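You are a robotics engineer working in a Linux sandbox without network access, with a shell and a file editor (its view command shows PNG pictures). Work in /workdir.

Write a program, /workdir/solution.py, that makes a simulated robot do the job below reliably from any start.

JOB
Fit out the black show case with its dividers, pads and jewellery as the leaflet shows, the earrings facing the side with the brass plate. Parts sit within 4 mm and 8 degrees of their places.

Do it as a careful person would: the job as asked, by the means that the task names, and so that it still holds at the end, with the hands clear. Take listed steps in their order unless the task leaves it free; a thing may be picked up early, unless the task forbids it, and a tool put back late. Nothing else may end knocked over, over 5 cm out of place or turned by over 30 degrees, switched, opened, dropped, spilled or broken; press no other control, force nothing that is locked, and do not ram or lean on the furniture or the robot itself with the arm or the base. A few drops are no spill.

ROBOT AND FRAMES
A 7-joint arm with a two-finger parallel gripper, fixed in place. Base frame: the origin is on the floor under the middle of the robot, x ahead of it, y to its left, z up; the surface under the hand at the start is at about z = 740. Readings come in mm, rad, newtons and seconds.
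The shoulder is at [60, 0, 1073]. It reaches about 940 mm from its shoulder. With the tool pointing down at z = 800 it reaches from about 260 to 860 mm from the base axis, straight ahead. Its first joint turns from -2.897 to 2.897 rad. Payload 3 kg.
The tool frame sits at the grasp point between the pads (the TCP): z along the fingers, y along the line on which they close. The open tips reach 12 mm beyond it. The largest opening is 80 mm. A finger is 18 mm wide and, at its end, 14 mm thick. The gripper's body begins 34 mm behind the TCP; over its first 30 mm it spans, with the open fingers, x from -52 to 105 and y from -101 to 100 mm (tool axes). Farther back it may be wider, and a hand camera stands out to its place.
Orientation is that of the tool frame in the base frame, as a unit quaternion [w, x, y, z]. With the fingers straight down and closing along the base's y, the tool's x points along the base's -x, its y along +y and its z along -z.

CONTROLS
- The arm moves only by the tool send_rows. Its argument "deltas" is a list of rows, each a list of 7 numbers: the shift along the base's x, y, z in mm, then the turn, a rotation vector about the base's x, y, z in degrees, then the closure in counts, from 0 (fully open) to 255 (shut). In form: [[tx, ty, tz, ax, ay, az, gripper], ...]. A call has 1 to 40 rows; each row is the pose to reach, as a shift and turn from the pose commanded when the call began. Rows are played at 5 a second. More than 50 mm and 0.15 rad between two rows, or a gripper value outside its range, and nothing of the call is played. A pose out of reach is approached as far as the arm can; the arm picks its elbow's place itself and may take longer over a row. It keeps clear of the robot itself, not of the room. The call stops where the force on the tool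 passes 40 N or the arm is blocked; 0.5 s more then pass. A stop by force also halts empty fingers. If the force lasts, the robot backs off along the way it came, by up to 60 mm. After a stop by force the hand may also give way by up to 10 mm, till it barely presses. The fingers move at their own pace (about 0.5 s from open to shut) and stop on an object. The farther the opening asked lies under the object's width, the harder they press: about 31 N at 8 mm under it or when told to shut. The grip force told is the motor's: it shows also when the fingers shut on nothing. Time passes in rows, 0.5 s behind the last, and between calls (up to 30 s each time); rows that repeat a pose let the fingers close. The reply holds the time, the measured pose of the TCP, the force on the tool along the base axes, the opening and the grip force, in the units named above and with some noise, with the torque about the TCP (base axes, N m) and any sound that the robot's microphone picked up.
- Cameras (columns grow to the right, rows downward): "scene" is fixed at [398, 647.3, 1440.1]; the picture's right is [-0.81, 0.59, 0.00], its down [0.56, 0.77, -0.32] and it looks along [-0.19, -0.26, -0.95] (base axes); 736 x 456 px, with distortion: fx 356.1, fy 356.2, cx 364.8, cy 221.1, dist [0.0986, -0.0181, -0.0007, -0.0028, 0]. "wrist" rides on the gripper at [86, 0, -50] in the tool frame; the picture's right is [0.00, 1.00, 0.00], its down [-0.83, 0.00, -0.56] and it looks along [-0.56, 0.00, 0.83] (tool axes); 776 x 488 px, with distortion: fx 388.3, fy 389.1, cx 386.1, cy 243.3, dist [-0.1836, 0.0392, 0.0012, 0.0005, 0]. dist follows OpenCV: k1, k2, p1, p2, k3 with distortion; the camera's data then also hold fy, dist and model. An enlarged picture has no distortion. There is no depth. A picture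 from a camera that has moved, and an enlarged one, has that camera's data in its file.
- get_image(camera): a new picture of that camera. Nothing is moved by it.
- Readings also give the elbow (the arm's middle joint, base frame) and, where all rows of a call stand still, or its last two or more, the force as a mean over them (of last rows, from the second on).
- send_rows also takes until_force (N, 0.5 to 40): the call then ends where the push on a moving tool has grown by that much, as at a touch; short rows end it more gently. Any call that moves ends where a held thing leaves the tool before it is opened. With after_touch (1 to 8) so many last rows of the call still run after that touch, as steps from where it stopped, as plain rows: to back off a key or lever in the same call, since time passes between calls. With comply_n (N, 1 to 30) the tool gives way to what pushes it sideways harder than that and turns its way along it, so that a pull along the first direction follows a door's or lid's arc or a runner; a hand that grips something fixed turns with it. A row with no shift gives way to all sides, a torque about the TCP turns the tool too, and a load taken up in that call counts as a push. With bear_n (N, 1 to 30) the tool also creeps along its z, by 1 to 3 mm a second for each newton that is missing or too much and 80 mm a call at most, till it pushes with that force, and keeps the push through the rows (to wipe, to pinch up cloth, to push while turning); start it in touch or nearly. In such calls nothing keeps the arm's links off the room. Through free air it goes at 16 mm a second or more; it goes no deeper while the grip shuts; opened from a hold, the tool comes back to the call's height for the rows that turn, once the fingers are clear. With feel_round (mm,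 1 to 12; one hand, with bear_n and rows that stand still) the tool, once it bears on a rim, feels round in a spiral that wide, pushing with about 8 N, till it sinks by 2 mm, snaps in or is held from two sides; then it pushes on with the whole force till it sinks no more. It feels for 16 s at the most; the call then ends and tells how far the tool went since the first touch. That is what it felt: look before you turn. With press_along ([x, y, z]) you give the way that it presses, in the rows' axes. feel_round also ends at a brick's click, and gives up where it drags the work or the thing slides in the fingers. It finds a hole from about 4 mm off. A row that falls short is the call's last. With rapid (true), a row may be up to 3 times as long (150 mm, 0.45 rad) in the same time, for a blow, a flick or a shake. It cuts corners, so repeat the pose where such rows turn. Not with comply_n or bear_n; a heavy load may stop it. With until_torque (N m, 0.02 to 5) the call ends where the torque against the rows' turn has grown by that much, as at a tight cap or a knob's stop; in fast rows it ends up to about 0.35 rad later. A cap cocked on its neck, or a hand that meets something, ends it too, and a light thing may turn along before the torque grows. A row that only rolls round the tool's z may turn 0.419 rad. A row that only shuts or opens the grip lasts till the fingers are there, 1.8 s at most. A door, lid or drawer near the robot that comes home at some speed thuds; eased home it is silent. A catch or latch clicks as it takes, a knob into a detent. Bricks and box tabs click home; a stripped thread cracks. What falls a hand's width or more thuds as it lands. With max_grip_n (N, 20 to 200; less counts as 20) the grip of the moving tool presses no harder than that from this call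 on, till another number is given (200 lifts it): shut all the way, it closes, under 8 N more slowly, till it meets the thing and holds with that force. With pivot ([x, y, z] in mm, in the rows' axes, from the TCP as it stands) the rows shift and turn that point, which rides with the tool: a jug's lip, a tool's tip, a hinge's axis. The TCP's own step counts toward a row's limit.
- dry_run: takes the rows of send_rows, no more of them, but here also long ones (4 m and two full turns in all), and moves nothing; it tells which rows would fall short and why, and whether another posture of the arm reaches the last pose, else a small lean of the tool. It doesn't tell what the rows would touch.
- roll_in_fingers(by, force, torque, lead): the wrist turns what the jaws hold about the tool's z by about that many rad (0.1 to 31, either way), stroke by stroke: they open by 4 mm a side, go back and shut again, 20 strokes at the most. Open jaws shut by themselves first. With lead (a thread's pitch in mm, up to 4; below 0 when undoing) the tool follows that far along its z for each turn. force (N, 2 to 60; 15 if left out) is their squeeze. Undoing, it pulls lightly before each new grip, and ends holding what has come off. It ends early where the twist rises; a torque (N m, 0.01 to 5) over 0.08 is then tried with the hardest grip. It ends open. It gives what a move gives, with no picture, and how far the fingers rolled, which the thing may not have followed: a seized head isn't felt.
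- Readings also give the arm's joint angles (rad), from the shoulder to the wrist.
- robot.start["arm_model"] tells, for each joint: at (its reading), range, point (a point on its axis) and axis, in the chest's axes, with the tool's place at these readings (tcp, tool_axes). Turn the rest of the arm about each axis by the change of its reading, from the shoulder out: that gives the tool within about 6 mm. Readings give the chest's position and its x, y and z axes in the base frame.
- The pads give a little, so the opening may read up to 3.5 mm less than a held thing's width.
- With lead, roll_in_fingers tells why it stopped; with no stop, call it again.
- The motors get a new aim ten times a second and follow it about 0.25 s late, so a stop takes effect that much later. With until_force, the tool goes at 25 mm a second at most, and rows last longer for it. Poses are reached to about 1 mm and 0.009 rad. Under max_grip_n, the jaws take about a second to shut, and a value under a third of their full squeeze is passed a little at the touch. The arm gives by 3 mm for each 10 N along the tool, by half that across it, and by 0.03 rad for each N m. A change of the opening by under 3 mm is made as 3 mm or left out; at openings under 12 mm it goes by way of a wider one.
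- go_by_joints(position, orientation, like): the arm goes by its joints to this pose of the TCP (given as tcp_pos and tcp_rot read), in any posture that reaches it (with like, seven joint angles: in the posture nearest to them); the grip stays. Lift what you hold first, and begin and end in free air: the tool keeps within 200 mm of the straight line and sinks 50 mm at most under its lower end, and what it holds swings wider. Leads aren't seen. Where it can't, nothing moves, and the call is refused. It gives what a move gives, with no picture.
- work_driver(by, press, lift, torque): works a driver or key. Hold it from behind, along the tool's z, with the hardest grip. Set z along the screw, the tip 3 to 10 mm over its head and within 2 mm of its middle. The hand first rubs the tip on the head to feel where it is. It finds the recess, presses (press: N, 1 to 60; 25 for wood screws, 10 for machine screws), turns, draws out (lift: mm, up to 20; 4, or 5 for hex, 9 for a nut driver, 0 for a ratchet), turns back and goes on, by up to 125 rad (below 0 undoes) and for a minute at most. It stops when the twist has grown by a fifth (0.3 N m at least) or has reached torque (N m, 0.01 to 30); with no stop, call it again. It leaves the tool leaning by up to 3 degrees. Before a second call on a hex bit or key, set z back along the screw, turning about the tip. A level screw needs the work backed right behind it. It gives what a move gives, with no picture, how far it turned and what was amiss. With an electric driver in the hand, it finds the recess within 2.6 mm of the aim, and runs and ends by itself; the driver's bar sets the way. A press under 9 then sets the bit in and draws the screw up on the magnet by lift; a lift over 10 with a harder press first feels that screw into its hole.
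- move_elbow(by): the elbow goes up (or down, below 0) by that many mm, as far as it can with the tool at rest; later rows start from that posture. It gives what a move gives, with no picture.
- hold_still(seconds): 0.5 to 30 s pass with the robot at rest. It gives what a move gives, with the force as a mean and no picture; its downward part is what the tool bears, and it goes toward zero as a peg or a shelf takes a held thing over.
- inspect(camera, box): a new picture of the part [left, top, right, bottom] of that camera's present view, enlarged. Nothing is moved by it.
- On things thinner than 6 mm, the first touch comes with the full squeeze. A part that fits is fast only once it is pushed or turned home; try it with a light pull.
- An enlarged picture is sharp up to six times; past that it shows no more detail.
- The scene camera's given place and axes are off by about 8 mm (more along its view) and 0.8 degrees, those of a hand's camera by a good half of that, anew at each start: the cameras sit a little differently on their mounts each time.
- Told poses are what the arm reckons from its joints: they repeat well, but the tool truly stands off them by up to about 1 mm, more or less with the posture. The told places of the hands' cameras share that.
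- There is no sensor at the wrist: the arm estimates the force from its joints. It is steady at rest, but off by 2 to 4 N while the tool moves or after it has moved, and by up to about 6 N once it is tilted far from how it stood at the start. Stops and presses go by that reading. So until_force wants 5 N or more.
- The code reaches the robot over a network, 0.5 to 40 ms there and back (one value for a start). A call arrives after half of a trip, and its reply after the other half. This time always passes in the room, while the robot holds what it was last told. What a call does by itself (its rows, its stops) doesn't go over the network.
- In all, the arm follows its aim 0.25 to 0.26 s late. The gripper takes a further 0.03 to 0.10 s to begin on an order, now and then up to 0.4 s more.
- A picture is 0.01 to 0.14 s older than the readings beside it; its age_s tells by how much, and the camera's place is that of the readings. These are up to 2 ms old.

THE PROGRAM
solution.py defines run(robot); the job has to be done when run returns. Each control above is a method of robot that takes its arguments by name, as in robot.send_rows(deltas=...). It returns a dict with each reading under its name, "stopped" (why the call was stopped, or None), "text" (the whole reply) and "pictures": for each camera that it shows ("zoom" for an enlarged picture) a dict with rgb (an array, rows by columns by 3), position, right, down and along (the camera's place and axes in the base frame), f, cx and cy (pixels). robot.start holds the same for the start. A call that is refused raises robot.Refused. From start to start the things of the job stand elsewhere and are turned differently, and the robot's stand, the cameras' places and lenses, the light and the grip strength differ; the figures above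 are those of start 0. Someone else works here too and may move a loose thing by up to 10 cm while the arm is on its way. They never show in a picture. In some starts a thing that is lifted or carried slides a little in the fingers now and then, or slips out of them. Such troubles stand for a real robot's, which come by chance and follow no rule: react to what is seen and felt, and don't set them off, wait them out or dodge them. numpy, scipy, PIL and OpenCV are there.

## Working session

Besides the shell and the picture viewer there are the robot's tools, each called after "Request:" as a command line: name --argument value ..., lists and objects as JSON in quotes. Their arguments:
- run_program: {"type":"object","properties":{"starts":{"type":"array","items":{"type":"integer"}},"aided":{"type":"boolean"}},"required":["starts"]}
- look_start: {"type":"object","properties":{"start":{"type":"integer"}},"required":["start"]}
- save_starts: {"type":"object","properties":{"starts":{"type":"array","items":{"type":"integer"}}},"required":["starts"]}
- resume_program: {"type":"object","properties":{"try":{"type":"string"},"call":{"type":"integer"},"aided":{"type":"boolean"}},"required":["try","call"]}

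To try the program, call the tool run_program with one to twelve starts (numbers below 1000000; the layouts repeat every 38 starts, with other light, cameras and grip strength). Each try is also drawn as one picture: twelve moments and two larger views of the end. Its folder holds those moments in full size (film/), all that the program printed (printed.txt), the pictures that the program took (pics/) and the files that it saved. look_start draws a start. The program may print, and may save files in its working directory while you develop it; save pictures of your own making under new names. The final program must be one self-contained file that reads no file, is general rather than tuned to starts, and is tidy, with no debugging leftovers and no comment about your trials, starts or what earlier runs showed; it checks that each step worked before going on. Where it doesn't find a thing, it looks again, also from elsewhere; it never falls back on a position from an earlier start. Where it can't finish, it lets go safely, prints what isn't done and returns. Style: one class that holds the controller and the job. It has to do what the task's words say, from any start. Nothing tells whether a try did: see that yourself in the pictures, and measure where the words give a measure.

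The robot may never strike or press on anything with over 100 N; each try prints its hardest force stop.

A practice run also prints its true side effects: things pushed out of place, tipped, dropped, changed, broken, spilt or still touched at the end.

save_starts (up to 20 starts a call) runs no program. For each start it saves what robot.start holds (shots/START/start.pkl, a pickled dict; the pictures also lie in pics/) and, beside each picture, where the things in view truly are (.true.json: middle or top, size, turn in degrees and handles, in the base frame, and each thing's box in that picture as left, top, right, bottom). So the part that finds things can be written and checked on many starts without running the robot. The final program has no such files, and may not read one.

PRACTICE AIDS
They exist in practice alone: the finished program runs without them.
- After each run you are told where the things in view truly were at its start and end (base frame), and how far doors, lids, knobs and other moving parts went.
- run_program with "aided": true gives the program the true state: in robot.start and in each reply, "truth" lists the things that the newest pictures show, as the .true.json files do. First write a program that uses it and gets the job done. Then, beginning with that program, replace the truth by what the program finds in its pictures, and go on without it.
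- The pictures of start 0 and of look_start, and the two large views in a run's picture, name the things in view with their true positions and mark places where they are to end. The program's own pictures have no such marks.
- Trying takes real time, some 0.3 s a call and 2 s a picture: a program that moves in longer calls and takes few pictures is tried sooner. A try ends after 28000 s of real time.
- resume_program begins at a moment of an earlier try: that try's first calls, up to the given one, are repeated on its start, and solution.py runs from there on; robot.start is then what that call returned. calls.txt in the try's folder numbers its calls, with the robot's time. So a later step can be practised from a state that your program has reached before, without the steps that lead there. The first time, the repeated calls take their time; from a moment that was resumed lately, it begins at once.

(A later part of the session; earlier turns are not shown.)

Request:
run_program --starts '[3000,3001,3002,3003,3004,3005,3006,3007,3008,3009,3010,3011]'

```text
start 3000: the program ran to its end; ended at 723 s after 520 calls; force stops 0; side effects: none; picture: runs/053_start3000/film.png
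truly, at the start (base frame, mm): black show case middle [547.0, 397.0, 764.0], turned -45.0 degrees; long divider middle [449.0, 297.0, 765.0], turned -45.0 degrees; short divider middle [424.0, 273.0, 765.0], turned -45.0 degrees; short divider middle [400.0, 248.0, 765.0], turned -45.0 degrees; cream slotted pad middle [437.0, 570.0, 758.0], turned -45.0 degrees; pink earring card middle [839.0, 173.0, 785.0], turned -45.0 degrees; cream slotted pad middle [414.0, 690.0, 757.0], turned -47.0 degrees; black earring card middle [718.0, 293.0, 785.0], turned -45.0 degrees; cream slotted pad middle [305.0, 479.0, 758.0], turned 106.0 degrees; teal earring card middle [779.0, 233.0, 785.0], turned -45.0 degrees; blue finger pad middle [254.0, 587.0, 770.0], turned -159.0 degrees; gold band ring middle [270.0, 348.0, 753.0], turned -118.0 degrees; narrow gold bangle middle [146.0, 460.0, 754.0], turned -102.0 degrees; blue finger pad middle [702.0, 191.0, 770.0], turned -158.0 degrees; silver band ring middle [506.0, 137.0, 753.0], turned -34.0 degrees; narrow silver bangle middle [782.0, 98.0, 755.0], turned 38.0 degrees
truly, at the end (base frame, mm): black show case middle [547.0, 397.0, 764.0], turned -45.0 degrees; long divider middle [547.0, 397.0, 766.0], turned -45.0 degrees; short divider middle [576.0, 369.0, 766.0], turned -135.0 degrees; short divider middle [519.0, 425.0, 766.0], turned -135.0 degrees; cream slotted pad middle [576.0, 426.0, 764.0], turned -44.0 degrees; pink earring card middle [516.0, 480.0, 794.0], turned -45.0 degrees; cream slotted pad middle [632.0, 370.0, 764.0], turned -45.0 degrees; black earring card middle [573.0, 424.0, 794.0], turned -44.0 degrees; cream slotted pad middle [518.0, 482.0, 764.0], turned 135.0 degrees; teal earring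 card middle [630.0, 368.0, 794.0], turned -45.0 degrees; blue finger pad middle [462.0, 425.0, 776.0], turned -135.0 degrees; gold band ring middle [462.0, 425.0, 764.0], turned -134.0 degrees; narrow gold bangle middle [519.0, 369.0, 778.0], turned -104.0 degrees; blue finger pad middle [577.0, 312.0, 776.0], turned -135.0 degrees; silver band ring middle [577.0, 312.0, 764.0], turned -33.0 degrees; narrow silver bangle middle [519.0, 369.0, 766.0], turned 53.0 degrees

start 3001: the program ran to its end; ended at 752 s after 542 calls; force stops 0; side effects: none; picture: runs/053_start3001/film.png
truly, at the start (base frame, mm): black show case middle [591.0, 421.0, 764.0], turned -46.0 degrees; long divider middle [491.0, 324.0, 765.0], turned -46.0 degrees; short divider middle [466.0, 299.0, 765.0], turned -46.0 degrees; short divider middle [440.0, 275.0, 765.0], turned -46.0 degrees; cream slotted pad middle [484.0, 596.0, 758.0], turned -46.0 degrees; pink earring card middle [878.0, 191.0, 785.0], turned -46.0 degrees; cream slotted pad middle [408.0, 675.0, 758.0], turned -46.0 degrees; black earring card middle [760.0, 313.0, 785.0], turned -46.0 degrees; cream slotted pad middle [348.0, 460.0, 758.0], turned 120.0 degrees; teal earring card middle [819.0, 252.0, 785.0], turned -46.0 degrees; blue finger pad middle [329.0, 599.0, 770.0], turned -46.0 degrees; gold band ring middle [236.0, 519.0, 753.0], turned -168.0 degrees; narrow gold bangle middle [268.0, 396.0, 752.0], turned -107.0 degrees; blue finger pad middle [693.0, 205.0, 770.0], turned 139.0 degrees; silver band ring middle [664.0, 136.0, 753.0], turned -159.0 degrees; narrow silver bangle middle [602.0, 61.0, 753.0], turned -115.0 degrees
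truly, at the end (base frame, mm): black show case middle [591.0, 421.0, 764.0], turned -46.0 degrees; long divider middle [591.0, 421.0, 766.0], turned -46.0 degrees; short divider middle [620.0, 393.0, 766.0], turned -136.0 degrees; short divider middle [564.0, 450.0, 766.0], turned -136.0 degrees; cream slotted pad middle [620.0, 448.0, 764.0], turned -46.0 degrees; pink earring card middle [562.0, 504.0, 794.0], turned -46.0 degrees; cream slotted pad middle [676.0, 392.0, 764.0], turned 134.0 degrees; black earring card middle [618.0, 446.0, 794.0], turned -46.0 degrees; cream slotted pad middle [564.0, 507.0, 764.0], turned 134.0 degrees; teal earring card middle [674.0, 389.0, 794.0], turned -46.0 degrees; blue finger pad middle [507.0, 452.0, 776.0], turned -46.0 degrees; gold band ring middle [507.0, 452.0, 764.0], turned 177.0 degrees; narrow gold bangle middle [562.0, 394.0, 778.0], turned -123.0 degrees; blue finger pad middle [618.0, 336.0, 776.0], turned 134.0 degrees; silver band ring middle [618.0, 337.0, 764.0], turned -159.0 degrees; narrow silver bangle middle [562.0, 394.0, 766.0], turned -101.0 degrees

start 3002: the program ran to its end; ended at 787 s after 561 calls; force stops 0; side effects: none; picture: runs/053_start3002/film.png
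truly, at the start (base frame, mm): black show case middle [608.0, 396.0, 764.0], turned -45.0 degrees; long divider middle [509.0, 297.0, 765.0], turned -45.0 degrees; short divider middle [484.0, 272.0, 765.0], turned -45.0 degrees; short divider middle [460.0, 247.0, 765.0], turned -45.0 degrees; cream slotted pad middle [521.0, 602.0, 758.0], turned 150.0 degrees; pink earring card middle [899.0, 170.0, 785.0], turned -45.0 degrees; cream slotted pad middle [421.0, 647.0, 758.0], turned -45.0 degrees; black earring card middle [778.0, 291.0, 785.0], turned -45.0 degrees; cream slotted pad middle [395.0, 517.0, 758.0], turned 76.0 degrees; teal earring card middle [839.0, 230.0, 785.0], turned -45.0 degrees; blue finger pad middle [296.0, 607.0, 770.0], turned 56.0 degrees; narrow gold bangle middle [309.0, 392.0, 755.0], turned 88.0 degrees; blue finger pad middle [704.0, 209.0, 770.0], turned -45.0 degrees; silver band ring middle [443.0, 209.0, 744.0], turned 143.0 degrees; narrow silver bangle middle [630.0, 153.0, 755.0], turned -112.0 degrees; red drum pad middle [786.0, 105.0, 768.0], turned 86.0 degrees
truly, at the end (base frame, mm): black show case middle [608.0, 396.0, 764.0], turned -45.0 degrees; long divider middle [608.0, 396.0, 766.0], turned -45.0 degrees; short divider middle [637.0, 368.0, 766.0], turned -135.0 degrees; short divider middle [580.0, 425.0, 766.0], turned -135.0 degrees; cream slotted pad middle [693.0, 368.0, 764.0], turned -45.0 degrees; pink earring card middle [577.0, 479.0, 794.0], turned -45.0 degrees; cream slotted pad middle [637.0, 424.0, 764.0], turned -45.0 degrees; black earring card middle [634.0, 422.0, 794.0], turned -45.0 degrees; cream slotted pad middle [580.0, 481.0, 764.0], turned 135.0 degrees; teal earring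 card middle [690.0, 365.0, 794.0], turned -45.0 degrees; blue finger pad middle [523.0, 424.0, 776.0], turned 45.0 degrees; gold band ring middle [523.0, 425.0, 764.0], turned -178.0 degrees; narrow gold bangle middle [580.0, 368.0, 778.0], turned 88.0 degrees; blue finger pad middle [636.0, 311.0, 776.0], turned -45.0 degrees; silver band ring middle [636.0, 312.0, 764.0], turned 142.0 degrees; narrow silver bangle middle [580.0, 368.0, 766.0], turned -97.0 degrees

start 3003: the program ran to its end; ended at 712 s after 520 calls; force stops 0; side effects: none; picture: runs/053_start3003/film.png
truly, at the start (base frame, mm): black show case middle [568.0, 313.0, 764.0], turned -45.0 degrees; long divider middle [469.0, 214.0, 765.0], turned -45.0 degrees; short divider middle [444.0, 190.0, 765.0], turned -45.0 degrees; short divider middle [419.0, 165.0, 765.0], turned -45.0 degrees; cream slotted pad middle [403.0, 454.0, 758.0], turned 100.0 degrees; pink earring card middle [858.0, 86.0, 785.0], turned -45.0 degrees; cream slotted pad middle [378.0, 587.0, 758.0], turned 26.0 degrees; black earring card middle [738.0, 207.0, 785.0], turned -45.0 degrees; cream slotted pad middle [328.0, 363.0, 758.0], turned -116.0 degrees; teal earring card middle [798.0, 147.0, 785.0], turned -45.0 degrees; blue finger pad middle [248.0, 514.0, 770.0], turned -33.0 degrees; gold band ring middle [262.0, 248.0, 744.0], turned -108.0 degrees; narrow gold bangle middle [177.0, 396.0, 755.0], turned -9.0 degrees; blue finger pad middle [663.0, 125.0, 770.0], turned -45.0 degrees; silver band ring middle [586.0, 58.0, 753.0], turned 53.0 degrees; narrow silver bangle middle [637.0, -68.0, 755.0], turned -50.0 degrees
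truly, at the end (base frame, mm): black show case middle [568.0, 313.0, 764.0], turned -45.0 degrees; long divider middle [568.0, 313.0, 766.0], turned -45.0 degrees; short divider middle [597.0, 285.0, 766.0], turned -135.0 degrees; short divider middle [540.0, 342.0, 766.0], turned -135.0 degrees; cream slotted pad middle [597.0, 342.0, 764.0], turned 135.0 degrees; pink earring card middle [537.0, 396.0, 794.0], turned -45.0 degrees; cream slotted pad middle [653.0, 285.0, 764.0], turned -45.0 degrees; black earring card middle [594.0, 340.0, 794.0], turned -45.0 degrees; cream slotted pad middle [540.0, 398.0, 764.0], turned -45.0 degrees; teal earring card middle [650.0, 283.0, 794.0], turned -45.0 degrees; blue finger pad middle [484.0, 342.0, 776.0], turned -45.0 degrees; gold band ring middle [484.0, 342.0, 764.0], turned -93.0 degrees; narrow gold bangle middle [540.0, 285.0, 778.0], turned -24.0 degrees; blue finger pad middle [596.0, 228.0, 776.0], turned -45.0 degrees; silver band ring middle [596.0, 228.0, 764.0], turned 53.0 degrees; narrow silver bangle middle [539.0, 286.0, 766.0], turned -34.0 degrees

start 3004: the program ran to its end; ended at 751 s after 542 calls; force stops 0; side effects: none; picture: runs/053_start3004/film.png
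truly, at the start (base frame, mm): black show case middle [558.0, 7.0, 764.0], turned -90.0 degrees; long divider middle [418.0, 8.0, 765.0], turned -90.0 degrees; short divider middle [383.0, 8.0, 765.0], turned -90.0 degrees; short divider middle [348.0, 8.0, 765.0], turned -90.0 degrees; cream slotted pad middle [615.0, 204.0, 758.0], turned 149.0 degrees; pink earring card middle [602.0, -358.0, 785.0], turned -90.0 degrees; cream slotted pad middle [605.0, 317.0, 758.0], turned -90.0 degrees; black earring card middle [603.0, -188.0, 785.0], turned -90.0 degrees; cream slotted pad middle [484.0, 218.0, 758.0], turned -91.0 degrees; teal earring card middle [602.0, -273.0, 785.0], turned -90.0 degrees; blue finger pad middle [480.0, 392.0, 770.0], turned 177.0 degrees; gold band ring middle [372.0, 199.0, 753.0], turned -101.0 degrees; narrow gold bangle middle [335.0, 302.0, 755.0], turned 78.0 degrees; blue finger pad middle [468.0, -173.0, 770.0], turned 2.0 degrees; silver band ring middle [534.0, -249.0, 753.0], turned -104.0 degrees; narrow silver bangle middle [395.0, -322.0, 755.0], turned 38.0 degrees
truly, at the end (base frame, mm): black show case middle [559.0, 7.0, 764.0], turned -90.0 degrees; long divider middle [559.0, 7.0, 766.0], turned -90.0 degrees; short divider middle [559.0, -33.0, 766.0], turned 179.0 degrees; short divider middle [560.0, 47.0, 766.0], turned 180.0 degrees; cream slotted pad middle [600.0, 7.0, 764.0], turned -90.0 degrees; pink earring card middle [596.0, 87.0, 794.0], turned -90.0 degrees; cream slotted pad middle [598.0, -73.0, 764.0], turned 89.0 degrees; black earring card middle [596.0, 7.0, 794.0], turned -90.0 degrees; cream slotted pad middle [600.0, 87.0, 764.0], turned -90.0 degrees; teal earring card middle [595.0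, -73.0, 794.0], turned -91.0 degrees; blue finger pad middle [520.0, 87.0, 776.0], turned 179.0 degrees; gold band ring middle [521.0, 88.0, 764.0], turned -116.0 degrees; narrow gold bangle middle [519.0, 7.0, 778.0], turned 48.0 degrees; blue finger pad middle [519.0, -72.0, 776.0], turned 0.0 degrees; silver band ring middle [520.0, -72.0, 764.0], turned -106.0 degrees; narrow silver bangle middle [517.0, 8.0, 766.0], turned 54.0 degrees

start 3005: the program ran to its end; ended at 830 s after 574 calls; force stops 0; side effects: none; picture: runs/053_start3005/film.png
truly, at the start (base frame, mm): black show case middle [449.0, 481.0, 764.0], turned -46.0 degrees; long divider middle [348.0, 385.0, 765.0], turned -46.0 degrees; short divider middle [322.0, 360.0, 765.0], turned -46.0 degrees; short divider middle [297.0, 336.0, 765.0], turned -46.0 degrees; cream slotted pad middle [342.0, 793.0, 754.0], turned -47.0 degrees; pink earring card middle [734.0, 249.0, 785.0], turned -46.0 degrees; cream slotted pad middle [267.0, 737.0, 758.0], turned -46.0 degrees; black earring card middle [617.0, 372.0, 785.0], turned -46.0 degrees; cream slotted pad middle [238.0, 618.0, 758.0], turned -64.0 degrees; teal earring card middle [675.0, 310.0, 785.0], turned -46.0 degrees; blue finger pad middle [82.0, 662.0, 770.0], turned 22.0 degrees; gold band ring middle [208.0, 510.0, 753.0], turned -55.0 degrees; narrow gold bangle middle [84.0, 502.0, 752.0], turned -163.0 degrees; blue finger pad middle [475.0, 169.0, 770.0], turned -46.0 degrees; silver band ring middle [466.0, 267.0, 753.0], turned -171.0 degrees; narrow silver bangle middle [533.0, 106.0, 755.0], turned 31.0 degrees
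truly, at the end (base frame, mm): black show case middle [449.0, 481.0, 764.0], turned -46.0 degrees; long divider middle [449.0, 482.0, 766.0], turned -46.0 degrees; short divider middle [477.0, 453.0, 766.0], turned -136.0 degrees; short divider middle [421.0, 511.0, 766.0], turned -136.0 degrees; cream slotted pad middle [532.0, 452.0, 764.0], turned -46.0 degrees; pink earring card middle [420.0, 566.0, 794.0], turned -46.0 degrees; cream slotted pad middle [477.0, 510.0, 764.0], turned -46.0 degrees; black earring card middle [475.0, 507.0, 794.0], turned -46.0 degrees; cream slotted pad middle [423.0, 568.0, 764.0], turned -46.0 degrees; teal earring card middle [530.0, 449.0, 794.0], turned -46.0 degrees; blue finger pad middle [364.0, 512.0, 776.0], turned 44.0 degrees; gold band ring middle [365.0, 512.0, 764.0], turned -71.0 degrees; narrow gold bangle middle [419.0, 454.0, 778.0], turned -179.0 degrees; blue finger pad middle [476.0, 396.0, 776.0], turned -46.0 degrees; silver band ring middle [476.0, 396.0, 764.0], turned -156.0 degrees; narrow silver bangle middle [419.0, 454.0, 766.0], turned 46.0 degrees

start 3006: the program ran to its end; ended at 621 s after 266 calls; force stops 0; side effects: none; picture: runs/053_start3006/film.png
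truly, at the start (base frame, mm): black show case middle [608.0, 325.0, 764.0], turned -45.0 degrees; long divider middle [509.0, 226.0, 765.0], turned -45.0 degrees; short divider middle [484.0, 202.0, 765.0], turned -45.0 degrees; short divider middle [460.0, 177.0, 765.0], turned -45.0 degrees; cream slotted pad middle [515.0, 535.0, 758.0], turned -33.0 degrees; pink earring card middle [899.0, 100.0, 785.0], turned -45.0 degrees; cream slotted pad middle [438.0, 631.0, 758.0], turned -67.0 degrees; black earring card middle [778.0, 220.0, 785.0], turned -45.0 degrees; cream slotted pad middle [400.0, 391.0, 758.0], turned 40.0 degrees; teal earring card middle [839.0, 160.0, 785.0], turned -45.0 degrees; blue finger pad middle [263.0, 430.0, 770.0], turned 28.0 degrees; gold band ring middle [320.0, 571.0, 753.0], turned -8.0 degrees; narrow gold bangle middle [324.0, 261.0, 753.0], turned -24.0 degrees; blue finger pad middle [869.0, 6.0, 770.0], turned 108.0 degrees; silver band ring middle [680.0, 163.0, 753.0], turned -128.0 degrees; narrow silver bangle middle [619.0, -34.0, 753.0], turned -63.0 degrees
truly, at the end (base frame, mm): black show case middle [608.0, 325.0, 764.0], turned -45.0 degrees; long divider middle [497.0, 101.0, 751.0], turned -45.0 degrees; short divider middle [485.0, 202.0, 765.0], turned -45.0 degrees; short divider middle [460.0, 178.0, 765.0], turned -45.0 degrees; cream slotted pad middle [515.0, 535.0, 758.0], turned -33.0 degrees; pink earring card middle [898.0, 99.0, 785.0], turned -45.0 degrees; cream slotted pad middle [438.0, 631.0, 758.0], turned -67.0 degrees; black earring card middle [778.0, 220.0, 785.0], turned -45.0 degrees; cream slotted pad middle [400.0, 391.0, 758.0], turned 40.0 degrees; teal earring card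 middle [838.0, 159.0, 785.0], turned -45.0 degrees; blue finger pad middle [263.0, 430.0, 770.0], turned 29.0 degrees; gold band ring middle [320.0, 571.0, 753.0], turned -8.0 degrees; narrow gold bangle middle [324.0, 261.0, 752.0], turned -24.0 degrees; blue finger pad middle [869.0, 6.0, 770.0], turned 108.0 degrees; silver band ring middle [680.0, 163.0, 753.0], turned -128.0 degrees; narrow silver bangle middle [619.0, -34.0, 752.0], turned -63.0 degrees
Not done: the pale wood long at [0. 0.] mm in the case.
Not done: the pale wood short at [-40.   0.] mm in the case.
Not done: the pale wood short at [40.  0.] mm in the case.
Not done: the cream at [-80.  40.] mm in the case.
Not done: the cream at [ 0. 40.] mm in the case.
Not done: the cream at [80. 40.] mm in the case.
Not done: the blue at [-80. -40.] mm in the case.
Not done: the red at [  0. -40.] mm in the case.
Not done: the blue at [ 80. -40.] mm in the case.
Not done: the silver bangle at [  0. -40.] mm in the case.
Not done: the gold ring at [-80. -40.] mm in the case.
Not done: the gold bangle at [  0. -40.] mm in the case.
Not done: the silver ring at [ 80. -40.] mm in the case.
Not done: the black card at [ 0. 40.] mm in the case.
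Not done: the teal card at [80. 40.] mm in the case.
Not done: the pink card at [-80.  40.] mm in the case.

start 3007: the program ran to its end; ended at 858 s after 624 calls; force stops 0; side effects: none; picture: runs/053_start3007/film.png
truly, at the start (base frame, mm): black show case middle [447.0, 434.0, 764.0], turned -44.0 degrees; long divider middle [350.0, 334.0, 765.0], turned -44.0 degrees; short divider middle [325.0, 309.0, 765.0], turned -44.0 degrees; short divider middle [301.0, 283.0, 765.0], turned -44.0 degrees; cream slotted pad middle [346.0, 624.0, 758.0], turned 170.0 degrees; pink earring card middle [741.0, 213.0, 785.0], turned -44.0 degrees; cream slotted pad middle [254.0, 720.0, 758.0], turned 55.0 degrees; black earring card middle [619.0, 331.0, 785.0], turned -44.0 degrees; cream slotted pad middle [258.0, 545.0, 758.0], turned -133.0 degrees; teal earring card middle [680.0, 272.0, 785.0], turned -44.0 degrees; blue finger pad middle [92.0, 623.0, 770.0], turned -149.0 degrees; gold band ring middle [226.0, 403.0, 753.0], turned -93.0 degrees; narrow gold bangle middle [42.0, 514.0, 755.0], turned -41.0 degrees; blue finger pad middle [546.0, 248.0, 770.0], turned -44.0 degrees; silver band ring middle [417.0, 220.0, 753.0], turned -65.0 degrees; narrow silver bangle middle [534.0, 103.0, 755.0], turned -65.0 degrees
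truly, at the end (base frame, mm): black show case middle [447.0, 434.0, 764.0], turned -44.0 degrees; long divider middle [447.0, 434.0, 766.0], turned -44.0 degrees; short divider middle [476.0, 406.0, 766.0], turned -134.0 degrees; short divider middle [419.0, 462.0, 766.0], turned -134.0 degrees; cream slotted pad middle [476.0, 463.0, 764.0], turned 136.0 degrees; pink earring card middle [415.0, 516.0, 794.0], turned -44.0 degrees; cream slotted pad middle [532.0, 407.0, 764.0], turned -44.0 degrees; black earring card middle [472.0, 461.0, 794.0], turned -44.0 degrees; cream slotted pad middle [417.0, 518.0, 764.0], turned -44.0 degrees; teal earring card middle [530.0, 405.0, 794.0], turned -44.0 degrees; blue finger pad middle [361.0, 461.0, 776.0], turned -134.0 degrees; gold band ring middle [362.0, 462.0, 764.0], turned -93.0 degrees; narrow gold bangle middle [420.0, 405.0, 778.0], turned -73.0 degrees; blue finger pad middle [477.0, 350.0, 776.0], turned -44.0 degrees; silver band ring middle [477.0, 351.0, 764.0], turned -50.0 degrees; narrow silver bangle middle [421.0, 404.0, 766.0], turned -50.0 degrees

start 3008: the program ran to its end; ended at 761 s after 568 calls; force stops 0; side effects: none; picture: runs/053_start3008/film.png
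truly, at the start (base frame, mm): black show case middle [530.0, 400.0, 764.0], turned -47.0 degrees; long divider middle [427.0, 305.0, 765.0], turned -47.0 degrees; short divider middle [401.0, 281.0, 765.0], turned -47.0 degrees; short divider middle [376.0, 257.0, 765.0], turned -47.0 degrees; cream slotted pad middle [457.0, 742.0, 749.0], turned -48.0 degrees; pink earring card middle [811.0, 164.0, 785.0], turned -47.0 degrees; cream slotted pad middle [352.0, 658.0, 758.0], turned -47.0 degrees; black earring card middle [696.0, 288.0, 785.0], turned -47.0 degrees; cream slotted pad middle [368.0, 500.0, 758.0], turned 131.0 degrees; teal earring card middle [754.0, 226.0, 785.0], turned -47.0 degrees; blue finger pad middle [254.0, 540.0, 770.0], turned -4.0 degrees; gold band ring middle [285.0, 376.0, 753.0], turned -81.0 degrees; narrow gold bangle middle [275.0, 714.0, 755.0], turned 93.0 degrees; blue finger pad middle [633.0, 208.0, 770.0], turned 120.0 degrees; silver band ring middle [674.0, 133.0, 753.0], turned -136.0 degrees; narrow silver bangle middle [590.0, 61.0, 755.0], turned 71.0 degrees
truly, at the end (base frame, mm): black show case middle [530.0, 400.0, 764.0], turned -47.0 degrees; long divider middle [530.0, 400.0, 766.0], turned -47.0 degrees; short divider middle [557.0, 371.0, 766.0], turned -137.0 degrees; short divider middle [503.0, 430.0, 766.0], turned -137.0 degrees; cream slotted pad middle [613.0, 369.0, 764.0], turned 133.0 degrees; pink earring card middle [502.0, 485.0, 794.0], turned -47.0 degrees; cream slotted pad middle [558.0, 428.0, 764.0], turned -47.0 degrees; black earring card middle [556.0, 427.0, 794.0], turned -47.0 degrees; cream slotted pad middle [505.0, 487.0, 764.0], turned 133.0 degrees; teal earring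 card middle [611.0, 366.0, 794.0], turned -47.0 degrees; blue finger pad middle [446.0, 432.0, 776.0], turned -47.0 degrees; gold band ring middle [446.0, 432.0, 764.0], turned -80.0 degrees; narrow gold bangle middle [499.0, 374.0, 778.0], turned 78.0 degrees; blue finger pad middle [555.0, 315.0, 776.0], turned 133.0 degrees; silver band ring middle [556.0, 314.0, 764.0], turned -136.0 degrees; narrow silver bangle middle [501.0, 372.0, 766.0], turned 86.0 degrees

start 3009: the program ran to its end; ended at 696 s after 504 calls; force stops 0; side effects: none; picture: runs/053_start3009/film.png
truly, at the start (base frame, mm): black show case middle [552.0, 385.0, 764.0], turned -47.0 degrees; long divider middle [449.0, 290.0, 765.0], turned -47.0 degrees; short divider middle [424.0, 266.0, 765.0], turned -47.0 degrees; short divider middle [398.0, 242.0, 765.0], turned -47.0 degrees; cream slotted pad middle [450.0, 562.0, 758.0], turned -47.0 degrees; pink earring card middle [833.0, 148.0, 785.0], turned -47.0 degrees; cream slotted pad middle [424.0, 675.0, 758.0], turned 143.0 degrees; black earring card middle [718.0, 273.0, 785.0], turned -47.0 degrees; cream slotted pad middle [344.0, 484.0, 758.0], turned 145.0 degrees; teal earring card middle [776.0, 210.0, 785.0], turned -47.0 degrees; blue finger pad middle [258.0, 644.0, 770.0], turned -172.0 degrees; gold band ring middle [211.0, 563.0, 753.0], turned 133.0 degrees; narrow gold bangle middle [209.0, 394.0, 753.0], turned 149.0 degrees; blue finger pad middle [640.0, 194.0, 770.0], turned -47.0 degrees; silver band ring middle [678.0, 4.0, 753.0], turned -78.0 degrees; narrow silver bangle middle [572.0, 26.0, 755.0], turned -23.0 degrees
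truly, at the end (base frame, mm): black show case middle [552.0, 385.0, 764.0], turned -47.0 degrees; long divider middle [552.0, 385.0, 766.0], turned -47.0 degrees; short divider middle [579.0, 356.0, 766.0], turned -137.0 degrees; short divider middle [525.0, 415.0, 766.0], turned -137.0 degrees; cream slotted pad middle [581.0, 412.0, 764.0], turned -47.0 degrees; pink earring card middle [525.0, 469.0, 794.0], turned -47.0 degrees; cream slotted pad middle [636.0, 353.0, 764.0], turned -47.0 degrees; black earring card middle [579.0, 409.0, 794.0], turned -47.0 degrees; cream slotted pad middle [528.0, 472.0, 764.0], turned 133.0 degrees; teal earring card middle [634.0, 350.0, 794.0], turned -47.0 degrees; blue finger pad middle [468.0, 417.0, 776.0], turned 133.0 degrees; gold band ring middle [469.0, 418.0, 764.0], turned 121.0 degrees; narrow gold bangle middle [523.0, 358.0, 778.0], turned 149.0 degrees; blue finger pad middle [577.0, 299.0, 776.0], turned -48.0 degrees; silver band ring middle [576.0, 298.0, 764.0], turned -64.0 degrees; narrow silver bangle middle [523.0, 359.0, 766.0], turned -8.0 degrees

start 3010: the program ran to its end; ended at 735 s after 539 calls; force stops 0; side effects: none; picture: runs/053_start3010/film.png
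truly, at the start (base frame, mm): black show case middle [491.0, 366.0, 764.0], turned -45.0 degrees; long divider middle [392.0, 268.0, 765.0], turned -45.0 degrees; short divider middle [367.0, 243.0, 765.0], turned -45.0 degrees; short divider middle [342.0, 219.0, 765.0], turned -45.0 degrees; cream slotted pad middle [397.0, 568.0, 758.0], turned 118.0 degrees; pink earring card middle [781.0, 139.0, 785.0], turned -45.0 degrees; cream slotted pad middle [305.0, 618.0, 758.0], turned -45.0 degrees; black earring card middle [661.0, 260.0, 785.0], turned -45.0 degrees; cream slotted pad middle [304.0, 463.0, 758.0], turned -45.0 degrees; teal earring card middle [721.0, 200.0, 785.0], turned -45.0 degrees; blue finger pad middle [132.0, 466.0, 770.0], turned 101.0 degrees; gold band ring middle [157.0, 601.0, 753.0], turned -24.0 degrees; narrow gold bangle middle [169.0, 335.0, 752.0], turned 104.0 degrees; blue finger pad middle [586.0, 179.0, 770.0], turned -45.0 degrees; silver band ring middle [441.0, 109.0, 753.0], turned 95.0 degrees; narrow silver bangle middle [520.0, 2.0, 755.0], turned -65.0 degrees
truly, at the end (base frame, mm): black show case middle [491.0, 367.0, 764.0], turned -45.0 degrees; long divider middle [491.0, 366.0, 766.0], turned -45.0 degrees; short divider middle [519.0, 338.0, 766.0], turned -135.0 degrees; short divider middle [463.0, 395.0, 766.0], turned -135.0 degrees; cream slotted pad middle [520.0, 395.0, 764.0], turned 135.0 degrees; pink earring card middle [461.0, 448.0, 794.0], turned -45.0 degrees; cream slotted pad middle [576.0, 337.0, 764.0], turned 135.0 degrees; black earring card middle [518.0, 392.0, 794.0], turned -45.0 degrees; cream slotted pad middle [462.0, 451.0, 764.0], turned -45.0 degrees; teal earring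 card middle [574.0, 334.0, 794.0], turned -45.0 degrees; blue finger pad middle [407.0, 395.0, 776.0], turned 45.0 degrees; gold band ring middle [407.0, 395.0, 764.0], turned -40.0 degrees; narrow gold bangle middle [462.0, 339.0, 778.0], turned 103.0 degrees; blue finger pad middle [520.0, 282.0, 776.0], turned -45.0 degrees; silver band ring middle [519.0, 282.0, 764.0], turned 94.0 degrees; narrow silver bangle middle [463.0, 339.0, 766.0], turned -51.0 degrees

start 3011: the program ran to its end; ended at 742 s after 550 calls; force stops 0; side effects: none; picture: runs/053_start3011/film.png
truly, at the start (base frame, mm): black show case middle [578.0, 285.0, 764.0], turned -45.0 degrees; long divider middle [478.0, 186.0, 765.0], turned -45.0 degrees; short divider middle [453.0, 161.0, 765.0], turned -45.0 degrees; short divider middle [429.0, 137.0, 765.0], turned -45.0 degrees; cream slotted pad middle [493.0, 468.0, 758.0], turned -132.0 degrees; pink earring card middle [867.0, 58.0, 785.0], turned -45.0 degrees; cream slotted pad middle [435.0, 560.0, 758.0], turned 33.0 degrees; black earring card middle [748.0, 178.0, 785.0], turned -45.0 degrees; cream slotted pad middle [391.0, 381.0, 758.0], turned -45.0 degrees; teal earring card middle [807.0, 118.0, 785.0], turned -45.0 degrees; blue finger pad middle [271.0, 558.0, 770.0], turned 124.0 degrees; gold band ring middle [176.0, 380.0, 753.0], turned 175.0 degrees; narrow gold bangle middle [299.0, 335.0, 755.0], turned -102.0 degrees; blue finger pad middle [699.0, 105.0, 770.0], turned 59.0 degrees; silver band ring middle [344.0, 247.0, 753.0], turned 98.0 degrees; narrow silver bangle middle [670.0, -112.0, 755.0], turned -77.0 degrees
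truly, at the end (base frame, mm): black show case middle [578.0, 285.0, 764.0], turned -45.0 degrees; long divider middle [578.0, 284.0, 766.0], turned -45.0 degrees; short divider middle [606.0, 256.0, 766.0], turned -135.0 degrees; short divider middle [550.0, 313.0, 766.0], turned -135.0 degrees; cream slotted pad middle [607.0, 313.0, 764.0], turned -45.0 degrees; pink earring card middle [547.0, 368.0, 794.0], turned -45.0 degrees; cream slotted pad middle [662.0, 255.0, 764.0], turned -45.0 degrees; black earring card middle [604.0, 311.0, 794.0], turned -45.0 degrees; cream slotted pad middle [550.0, 370.0, 764.0], turned -45.0 degrees; teal earring card middle [660.0, 253.0, 794.0], turned -45.0 degrees; blue finger pad middle [492.0, 313.0, 776.0], turned 135.0 degrees; gold band ring middle [493.0, 314.0, 764.0], turned 159.0 degrees; narrow gold bangle middle [550.0, 257.0, 778.0], turned -117.0 degrees; blue finger pad middle [606.0, 200.0, 776.0], turned 45.0 degrees; silver band ring middle [606.0, 201.0, 764.0], turned 83.0 degrees; narrow silver bangle middle [549.0, 256.0, 766.0], turned -62.0 degrees
```

```bash
cd /workdir; cmp solution.py /tmp/final_053.py && echo same; ls runs/053_start3006 runs/053_start3006/pics | head -70; cut -c1-150 runs/053_start3006/calls.txt | grep -v dry_run | sed -n 1,400p | grep -v "hold_still\|get_image" | awk '{print}' | tail -100 | cut -c1-110 | head -40
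```

```text
same
runs/053_start3006:
calls.txt
film
film.png
pics
printed.txt
solution.py

runs/053_start3006/pics:
000_scene.json
000_scene.png
000_wrist.json
000_wrist.png
004_wrist.json
004_wrist.png
009_wrist.json
009_wrist.png
014_wrist.json
014_wrist.png
018_wrist.json
018_wrist.png
023_wrist.json
023_wrist.png
028_wrist.json
028_wrist.png
032_wrist.json
032_wrist.png
037_wrist.json
037_wrist.png
042_wrist.json
042_wrist.png
048_wrist.json
048_wrist.png
067_wrist.json
067_wrist.png
071_wrist.json
071_wrist.png
077_wrist.json
077_wrist.png
082_wrist.json
082_wrist.png
096_wrist.json
096_wrist.png
104_wrist.json
104_wrist.png
109_wrist.json
109_wrist.png
114_wrist.json
114_wrist.png
119_wrist.json
119_wrist.png
131_wrist.json
131_wrist.png
136_wrist.json
136_wrist.png
140_wrist.json
140_wrist.png
145_wrist.json
145_wrist.png
149_wrist.json
149_wrist.png
161_wrist.json
161_wrist.png
168_wrist.json
168_wrist.png
172_wrist.json
172_wrist.png
177_wrist.json
177_wrist.png
181_wrist.json
2 2.4 s send_rows
6 8.4 s send_rows
10 13.2 s send_rows
14 18.0 s send_rows
18 22.6 s send_rows
22 29.8 s send_rows
26 33.4 s send_rows
30 38.1 s send_rows
34 71.7 s send_rows
38 74.2 s send_rows
39 77.9 s send_rows
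42 82.1 s send_rows
43 83.0 s send_rows
44 84.6 s send_rows
45 86.0 s send_rows
46 86.9 s send_rows
47 88.4 s send_rows
55 93.3 s send_rows
59 98.1 s send_rows
63 113.2 s send_rows
67 118.9 s send_rows
70 150.8 s send_rows
71 152.5 s send_rows
72 154.7 s send_rows
73 159.5 s send_rows
75 166.8 s send_rows
76 168.3 s send_rows
78 174.1 s send_rows
81 175.9 s send_rows
82 177.6 s send_rows
83 182.9 s go_by_joints
85 185.4 s send_rows
89 190.3 s send_rows
93 209.5 s send_rows
97 215.2 s send_rows
100 247.9 s send_rows
101 250.0 s send_rows
102 254.8 s send_rows
104 261.6 s send_rows
105 263.1 s send_rows
```

View /workdir/runs/053_start3006/film.png

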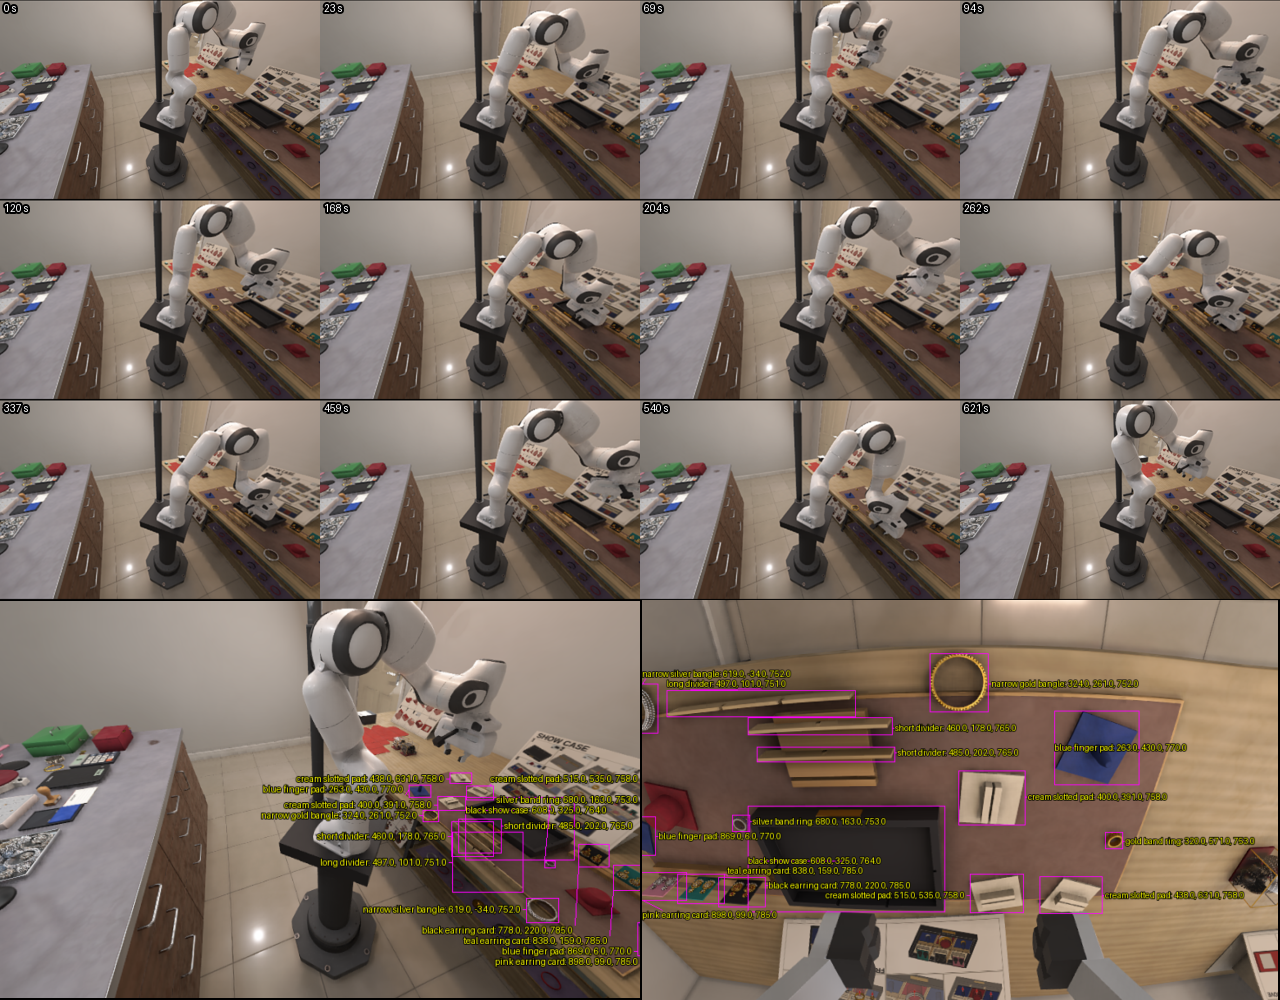

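```bash
cd /workdir && cat w/pics.py | head -20; ls runs/053_start3006/pics/*wrist.png | wc -l; ls runs/053_start3006/pics/*wrist.png | sed 's/.*pics.//; s/_wrist.png//' | tr '\n' ' '; echo; grep -v "dry_run\|hold_still" runs/053_start3006/calls.txt | awk '{printf "%s:%s:%s ", $1,int($2),substr($4,1,3)}'
```

```text
import sys,glob,os
from PIL import Image, ImageDraw
d=sys.argv[1]; a,b,st=map(int,sys.argv[2].split(':')); cols=int(sys.argv[3]); w=int(sys.argv[4]); h=w*488//776
fs=sorted(glob.glob(f'/workdir/runs/{d}/pics/*_wrist.png'),key=lambda f:int(os.path.basename(f).split('_')[0]))
print(len(fs),'pictures'); idx=list(range(len(fs)))[a:b or None:st]
m=Image.new('RGB',(cols*w,-(-len(idx)//cols)*h))
for k,i in enumerate(idx):
    im=Image.open(fs[i]).rotate(180).resize((w,h)); ImageDraw.Draw(im).text((4,4),str(i),fill='yellow'); m.paste(im,(w*(k%cols),h*(k//cols)))
m.save(sys.argv[5] if len(sys.argv)>5 else '/workdir/w/m.png')
46
000 004 009 014 018 023 028 032 037 042 048 067 071 077 082 096 104 109 114 119 131 136 140 145 149 161 168 172 177 181 192 197 201 206 210 215 249 253 267 271 275 280 284 288 293 297 
2:2:sen 4:3:get 6:8:sen 8:9:get 10:13:sen 12:14:get 14:18:sen 16:19:get 18:22:sen 20:23:get 22:29:sen 24:30:get 26:33:sen 28:34:get 30:38:sen 32:39:get 34:71:sen 36:72:get 38:74:sen 39:77:sen 41:78:get 42:82:sen 43:83:sen 44:84:sen 45:86:sen 46:86:sen 47:88:sen 55:93:sen 57:94:get 59:98:sen 61:99:get 63:113:sen 65:114:get 67:118:sen 69:119:get 70:150:sen 71:152:sen 72:154:sen 73:159:sen 75:166:sen 76:168:sen 78:174:sen 80:175:get 81:175:sen 82:177:sen 83:182:go_ 85:185:sen 87:186:get 89:190:sen 91:191:get 93:209:sen 95:210:get 97:215:sen 99:216:get 100:247:sen 101:250:sen 102:254:sen 104:261:sen 105:263:sen 107:269:sen 109:270:get 111:274:sen 113:275:get 115:279:sen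 117:280:get 119:298:sen 121:299:get 123:304:sen 125:305:get 126:337:sen 127:339:sen 128:344:sen 130:350:sen 131:351:sen 133:357:sen 135:358:get 136:359:sen 137:361:sen 138:366:go_ 140:369:sen 142:370:get 144:374:sen 146:375:get 148:393:sen 150:394:get 152:399:sen 154:400:get 155:431:sen 156:434:sen 157:438:sen 159:445:sen 160:447:sen 162:453:sen 164:454:get 166:458:sen 168:459:get 170:463:sen 172:464:get 174:482:sen 176:483:get 178:488:sen 180:489:get 182:493:sen 183:497:sen 185:498:get 186:502:sen 187:503:sen 188:504:sen 189:507:sen 190:509:sen 191:511:sen 192:512:sen 193:513:sen 216:516:sen 218:517:get 220:519:sen 222:520:get 223:525:sen 224:527:sen 225:530:sen 226:533:sen 228:535:sen 229:540:sen 230:541:sen 231:543:sen 233:547:sen 235:548:get 237:553:sen 239:554:get 241:566:sen 243:567:get 245:572:sen 247:573:get 249:584:sen 251:585:get 253:590:sen 255:591:get 257:603:sen 259:604:get 261:609:sen 263:610:get 264:617:sen 265:619:sen 266:621:go_ 
```

```bash
cd /workdir && python w/pics.py 053_start3006 34:46:1 3 560 w/m.png; cat w/dev.py; grep -n "NOTCHES\|def upended" -A3 src/a_geometry.py | head -50; grep -n "GRIPS = " -B45 -A32 src/a_geometry.py
```

```text
46 pictures


# ======== development harness
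import pickle,base64,time,traceback
np.set_printoptions(precision=2,suppress=True,linewidth=200)
_F=open('dev.txt','w',buffering=1); say=print
def print(*a,**k): say(*a,file=_F)
class Counting:
    def __init__(s,robot,n0): s.r=robot; s.start=robot.start; s.Refused=robot.Refused; s.n=n0; s.t=robot.start.get('t',0); s.pic=0; s.truth=robot.start.get('truth')
    def __getattr__(s,k):
        f=getattr(s.r,k)
        def g(**kw):
            if s.n>LIMIT: raise RuntimeError('call limit')
            s.n+=1; r=f(**kw); s.t=r.get('t',s.t); s.q=r.get('joint angles',getattr(s,'q',None))
            if k=='get_image': s.pic+=1; s.truth=r.get('truth')
            if k=='send_rows' and (r['stopped'] or 'out of reach' in r['text']): print('   ! call',s.n,str(r['stopped']).replace('the force on the tool changed by as much as was asked; the commanded pose now lies on the row\'s line, as far along as the tool got','touch'),'F',r['force'],'open',r['grip_width'],'at',r['tcp_pos'],'' if r['stopped'] else r['text'][:300])
            if k=='send_rows' and ('sound' in r['text'] or 'thud' in r['text'] or 'click' in r['text']): print('   ! sound',s.n,[l for l in r['text'].split('\n') if 'sound' in l or 'thud' in l or 'click' in l])
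            if k=='dry_run' and 'fall short' in r['text'] and VERBOSE>1: print('   dry',r['text'][:200])
            return r
        return g
def state_of(s):
    return dict(gain=s.gain,mount=s.mount,told=s.told_mount,aim=s.aim,grip=s.grip,table_z=s.table_z,middle=s.middle,facing=s.facing,poses=[(x.pose,x.seat) for x in s.things],astray=[(x.astray,x.last) for x in s.things],held=None if s.held is None else [x is s.held for x in s.things].index(True),hold=s.hold,gripped=s.gripped,home=s.holder_home)
def set_state(s,d):
    s.mount,s.told_mount,s.aim,s.grip,s.table_z,s.middle,s.facing,s.hold,s.holder_home=[d[k] for k in 'mount told aim grip table_z middle facing hold home'.split()]
    for x,(p,q) in zip(s.things,d['poses']): x.pose,x.seat=p,q
    for x,(p,q) in zip(s.things,d.get('astray',[])): x.astray,x.last=p,q
    s.gain=d.get('gain',s.gain); s.gripped=d.get('gripped'); s.held=None if d['held'] is None else s.things[d['held']]
def brief(x):
    if isinstance(x,SimpleNamespace):
        if hasattr(x,'name'): return x.name
        if hasattr(x,'image'): return 'view%d'%x.n
        if hasattr(x,'mouth'): return '%s/%s'%(x.form.kind,x.colour)
        if hasattr(x,'take'): return 'plan(c%.1f lean %.0f/%.0f yaw %.0f/%.0f open %.0f%s)'%(x.cost,tilt_of(x.take@pose_of(axes=TOOL_DOWN))/DEG,tilt_of(x.put@pose_of(axes=TOOL_DOWN))/DEG,heading(-x.take[:3,0])/DEG,heading(-x.put[:3,0])/DEG,x.opening,' drop%.0f'%x.drop*(x.drop>0))
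        return 'ns'
    if isinstance(x,np.ndarray) and x.shape==(4,4): return 'P(%.1f %.1f %.1f y%.2f t%.1f)'%(*x[:3,3],heading(x[:3,0])/DEG,tilt_of(x)/DEG)
    if isinstance(x,(list,tuple)): return '['+','.join(brief(y) for y in x[:4])+']'
    if isinstance(x,(float,np.floating)): return '%.3g'%x
    return str(x)
def run(robot):
    R=Counting(robot,RESUME[0] if RESUME else 0)
    if RESUME:
        R.start=dict(pickle.loads(base64.b64decode(RESUME[3])),**{k:robot.start[k] for k in ('tcp_pos','tcp_rot','force','grip_width','stopped','elbow','joint angles')})
    s=ShowCaseFitter(R); LOG={'views':[],'fits':[],'steps':{}}; t0=time.time(); sup=[]
    if RESUME: set_state(s,pickle.loads(base64.b64decode(RESUME[2])))
    if RESUME and np.linalg.norm((s.aim-s.tool)[:3,3])>3: s.aim=s.tool; s.grip=int(np.clip(round(255*(1-s.opening/80)),0,255))
    look=s.look
    def lk():
        v=look(); v.n=len(LOG['views']); LOG['views'].append(dict(call=R.n,q=R.q,truth=R.truth,state=state_of(s),jpg=cv2.imencode('.jpg',((v.image/s.gain)[...,::-1]*255+.5).clip(0,255).astype(np.uint8),[cv2.IMWRITE_JPEG_QUALITY,97,cv2.IMWRITE_JPEG_SAMPLING_FACTOR,cv2.IMWRITE_JPEG_SAMPLING_FACTOR_444])[1] if KEEP else None,**{k:getattr(v,k) for k in ('tool','camera','focal','centre','dist','fingers')})); return v
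    s.look=lk
    bf=globals()['best_fit']
    def bfit(views,form,*a,**k):
        r=bf(views,form,*a,**k); LOG['fits'].append(([v.n for v in views],form.kind,r[0],r[1])); sup.append('%s:%.2f'%(form.kind[:4],r[1])); return r
    globals()['best_fit']=bfit
    def wrap(name,always):
        f=getattr(s,name)
        def g(*a,**k):
            if name=='fit_part':
                i=[x is a[0] for x in STEPS].index(True); LOG['steps'].setdefault(i,(R.n,state_of(s))); print('== step',i,brief(a[0]),'call',R.n,'t %.0f real %.0f'%(R.t,time.time()-t0))
            n=len(sup); r=f(*a,**k)
            if always or r is None or r is False:
                extra=''
                if name=='refit_held': extra=brief(pose_of(axes=TOOL_DOWN)@s.hold)
                if name=='take': extra='open %.1f'%s.opening
                print('  ',name,*[brief(x) for x in a if not isinstance(x,list)][:2],'->',brief(r),' '.join(sup[n:][-6:]),extra,'v%d'%(len(LOG['views'])-1))
            return r
        g.__name__=name; setattr(s,name,g)
    for name in LOUD.split():
        if hasattr(s,name): wrap(name,True)
    for name in 'fit_part travel view_of refit refit_case refit_held refit_base is_there examine seek_case take line_up'.split():
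        if name not in LOUD.split(): wrap(name,False)
    s.dev=lambda *a: print('     ',*[brief(x) if not (isinstance(x,np.ndarray) and x.shape!=(4,4)) else str(x.ravel()) for x in a])
    try: main(s,RESUME[1] if RESUME else None)
    except Exception as e: traceback.print_exc(file=_F); say('EXC',repr(e))
    finally:
        print('end t %.0f real %.0f'%(R.t,time.time()-t0)); say('seated',sum(p.seat is not None for p in s.parts),'real %.0f'%(time.time()-t0))
        LOG['start']={k:(v if k!='pictures' else {'wrist':{a:b for a,b in v['wrist'].items() if a!='rgb'}}) for k,v in R.start.items() if k not in ('text','truth')}
        pickle.dump(LOG,open('log.pkl','wb'))
273:NOTCHES = {"long": [(x, 0, z) for x, z in product((-40, 40), (15, 18))], "short": [(0, 0, 4), (0, 0, 7)]}
274-CREAM = cream_shape()
275-BLUE = pad_shape("blue", 41.5, [prism(7.6, PAD_TOP, 31), prism(5.5, 31, 41.5)],
276-                 [circle(4.05, 41.5, (0, 1), (0, 1), 10)], [(7.6, 8, 7.6, 30), (7.25, 32, 4.4, 40.5)])
--
301:def upended(form):
302-    return pose_of(form.height * UP, turn([np.pi, 0, 0]))
303-
304-
368-    boxes = []
369-    for x, thick, back, front in ((9, 14.5, -9, 12), (10, 22, -22, -9), (12, 30, -36, -22)):
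370-        near, far = opening / 2, opening / 2 + thick
371-        boxes += [((-x, near, back), (x, far, front)), ((-x, -far, back), (x, -near, front))]
372-    return boxes
373-
374-
375-def skin(low, high, spacing):
376-    """Points all over the outside of a box."""
377-    grid = np.meshgrid(*[np.linspace(a, b, int((b - a) / spacing) + 2) for a, b in zip(low, high)])
378-    points = np.stack(grid, -1).reshape(-1, 3)
379-    return points[((points == low) | (points == high)).any(1)]
380-
381-
382-HAND_BODY = np.vstack([skin((-52, -101, -110), (52, 101, -34), 12),
383-                       skin((52, -45, -110), (105, 45, -34), 12),
384-                       skin((-70, -70, -280), (70, 70, -110), 35)])
385-SCOOPED = 66 * DEG
386-LEANS = np.array([0, 8, -8, 16, -16, 24, -24, 32, -32, 40, -40]) * DEG
387-
388-
389-def finger_points(opening):
390-    return np.vstack([skin(low, high, 3.5 if high[2] > 0 else 6) for low, high in finger_boxes(opening)])
391-
392-
393-def grips(yaws, width, tips, offsets=(0,), stiffness=1.0, drop=0.0, slack=0.0, skews=(0,), cost=0.0, frame=np.eye(4)):
394-    """Ways to hold a shape: poses of the tool in its axes, with the fingertips down to a height.
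395-
396-    With a skew the jaws come down askew and turn the thing as they shut. For a shape that
397-    doesn't stand on its foot, frame is the level floor under it.
398-    """
399-    found = []
400-    for yaw, offset, lean, skew in product(yaws, offsets, LEANS, np.array(skews) * DEG):
401-        axes = tool_axes(yaw * DEG, lean)
402-        touch = carry(flat(0, 0, 0, yaw * DEG), (-offset, 0, tips + 4 * np.cos(lean) + 9 * abs(np.sin(lean))))
403-        pose = pose_of(touch - 8 * axes[:, 2], axes)
404-        found.append(SimpleNamespace(pose=frame @ pose, approach=frame @ flat(0, 0, 0, skew) @ pose, width=width,
405-                                     span=(width + 18 * abs(np.sin(skew))) / np.cos(skew) + slack, drop=drop,
406-                                     cost=cost + stiffness * (lean / (16 * DEG)) ** 2 + drop / 3 + 30 * abs(skew)))
407-    return found
408-
409-
410-# Dividers are held off their middle, so that the camera sees their near end. Round the ends of
411-# a cream pad's bars the fingers don't fit into its cell, so it is let go a little above its seat.
412-ALL_ROUND = range(0, 360, 15)
413:GRIPS = {
414-    "long": grips((0, 180), 4, 10, (52,), 3) + grips((0, 180), 4, 12, (25, 52, 80, 102), 3, cost=6),
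415-    "short": grips((0, 180), 4, 10, (15,), 3) + grips((0, 180), 4, 12, (-15, 15, 40, 62), 3, cost=6),
416-    "cream": grips((0, 180), 19.9, 7.5, skews=(0, 20, -20)) + grips((90, 270), 54, 11, drop=14),
417-    "blue": grips(ALL_ROUND, 15.2, 13),
418-    "red": grips(ALL_ROUND, 47.8, 20),
419-    "bangle": grips(ALL_ROUND, 57, 4, stiffness=3) + grips(ALL_ROUND, 57, 7, stiffness=3, cost=8),
420-    "ring": grips(ALL_ROUND, 22.2, 1.8, stiffness=3) + grips(ALL_ROUND, 22.2, 4, stiffness=3, cost=8),
421-    "card": grips((0, 180), 2, 55, slack=8) + grips((0, 180), 2, 55, (-17, 17), slack=8, cost=6),
422-    "turned card": [grip for quarters, tips in ((1, 41), (2, 55), (3, 41))
423-                    for grip in grips((0, 180), 2, tips, (0, -17, 17), slack=8, frame=on_edge(quarters))],
424-    "card holder": grips((0, 180), 36, 3, range(-105, 106, 15)),
425-    "fallen divider": [grip for tips, offset in product((1, 2.2), range(-90, 91, 15))
426-                       for grip in grips((0, 180), DIVIDER_HEIGHT, tips, (offset,), 3,
427-                                         cost=4 * tips + abs(offset) / 30, frame=inverse(laid_flat(LONG)[1]))],
428-    "upended divider": grips((0, 180), 4, 12, range(-60, 61, 20), frame=upended(LONG)),
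429-    "drag": sorted(grips(range(0, 360, 30), 0, 3), key=lambda grip: grip.cost),
430-    "earrings": grips((0, 180), 32, 1.8, stiffness=3, frame=inverse(laid_flat(CARD)[1]) @ flat(0, 3.5, 0)),
431-}
432-
433-
434-def footing(edge, way, solids):
435-    """How far the foot of a card that is tipped up can slide one way, and the height of the floor there."""
436-    floors = [max(TABLE_Z, floor_under(edge + slid * way, solids)) for slid in range(28)]
437-    slid = next((k for k in range(1, 28) if floors[k] > floors[k - 1] + 1.5), 28) - 1
438-    return slid, floors[slid]
439-
440-
441-def scooping(card, grip, solids):
442-    """The stages by which one open jaw goes under the edge of a fallen card and tips it up into a grip.
443-
444-    A stage is the card's slope and the tool's pose as a function of its tilt. Also returns the
445-    card's pose at the end.
```

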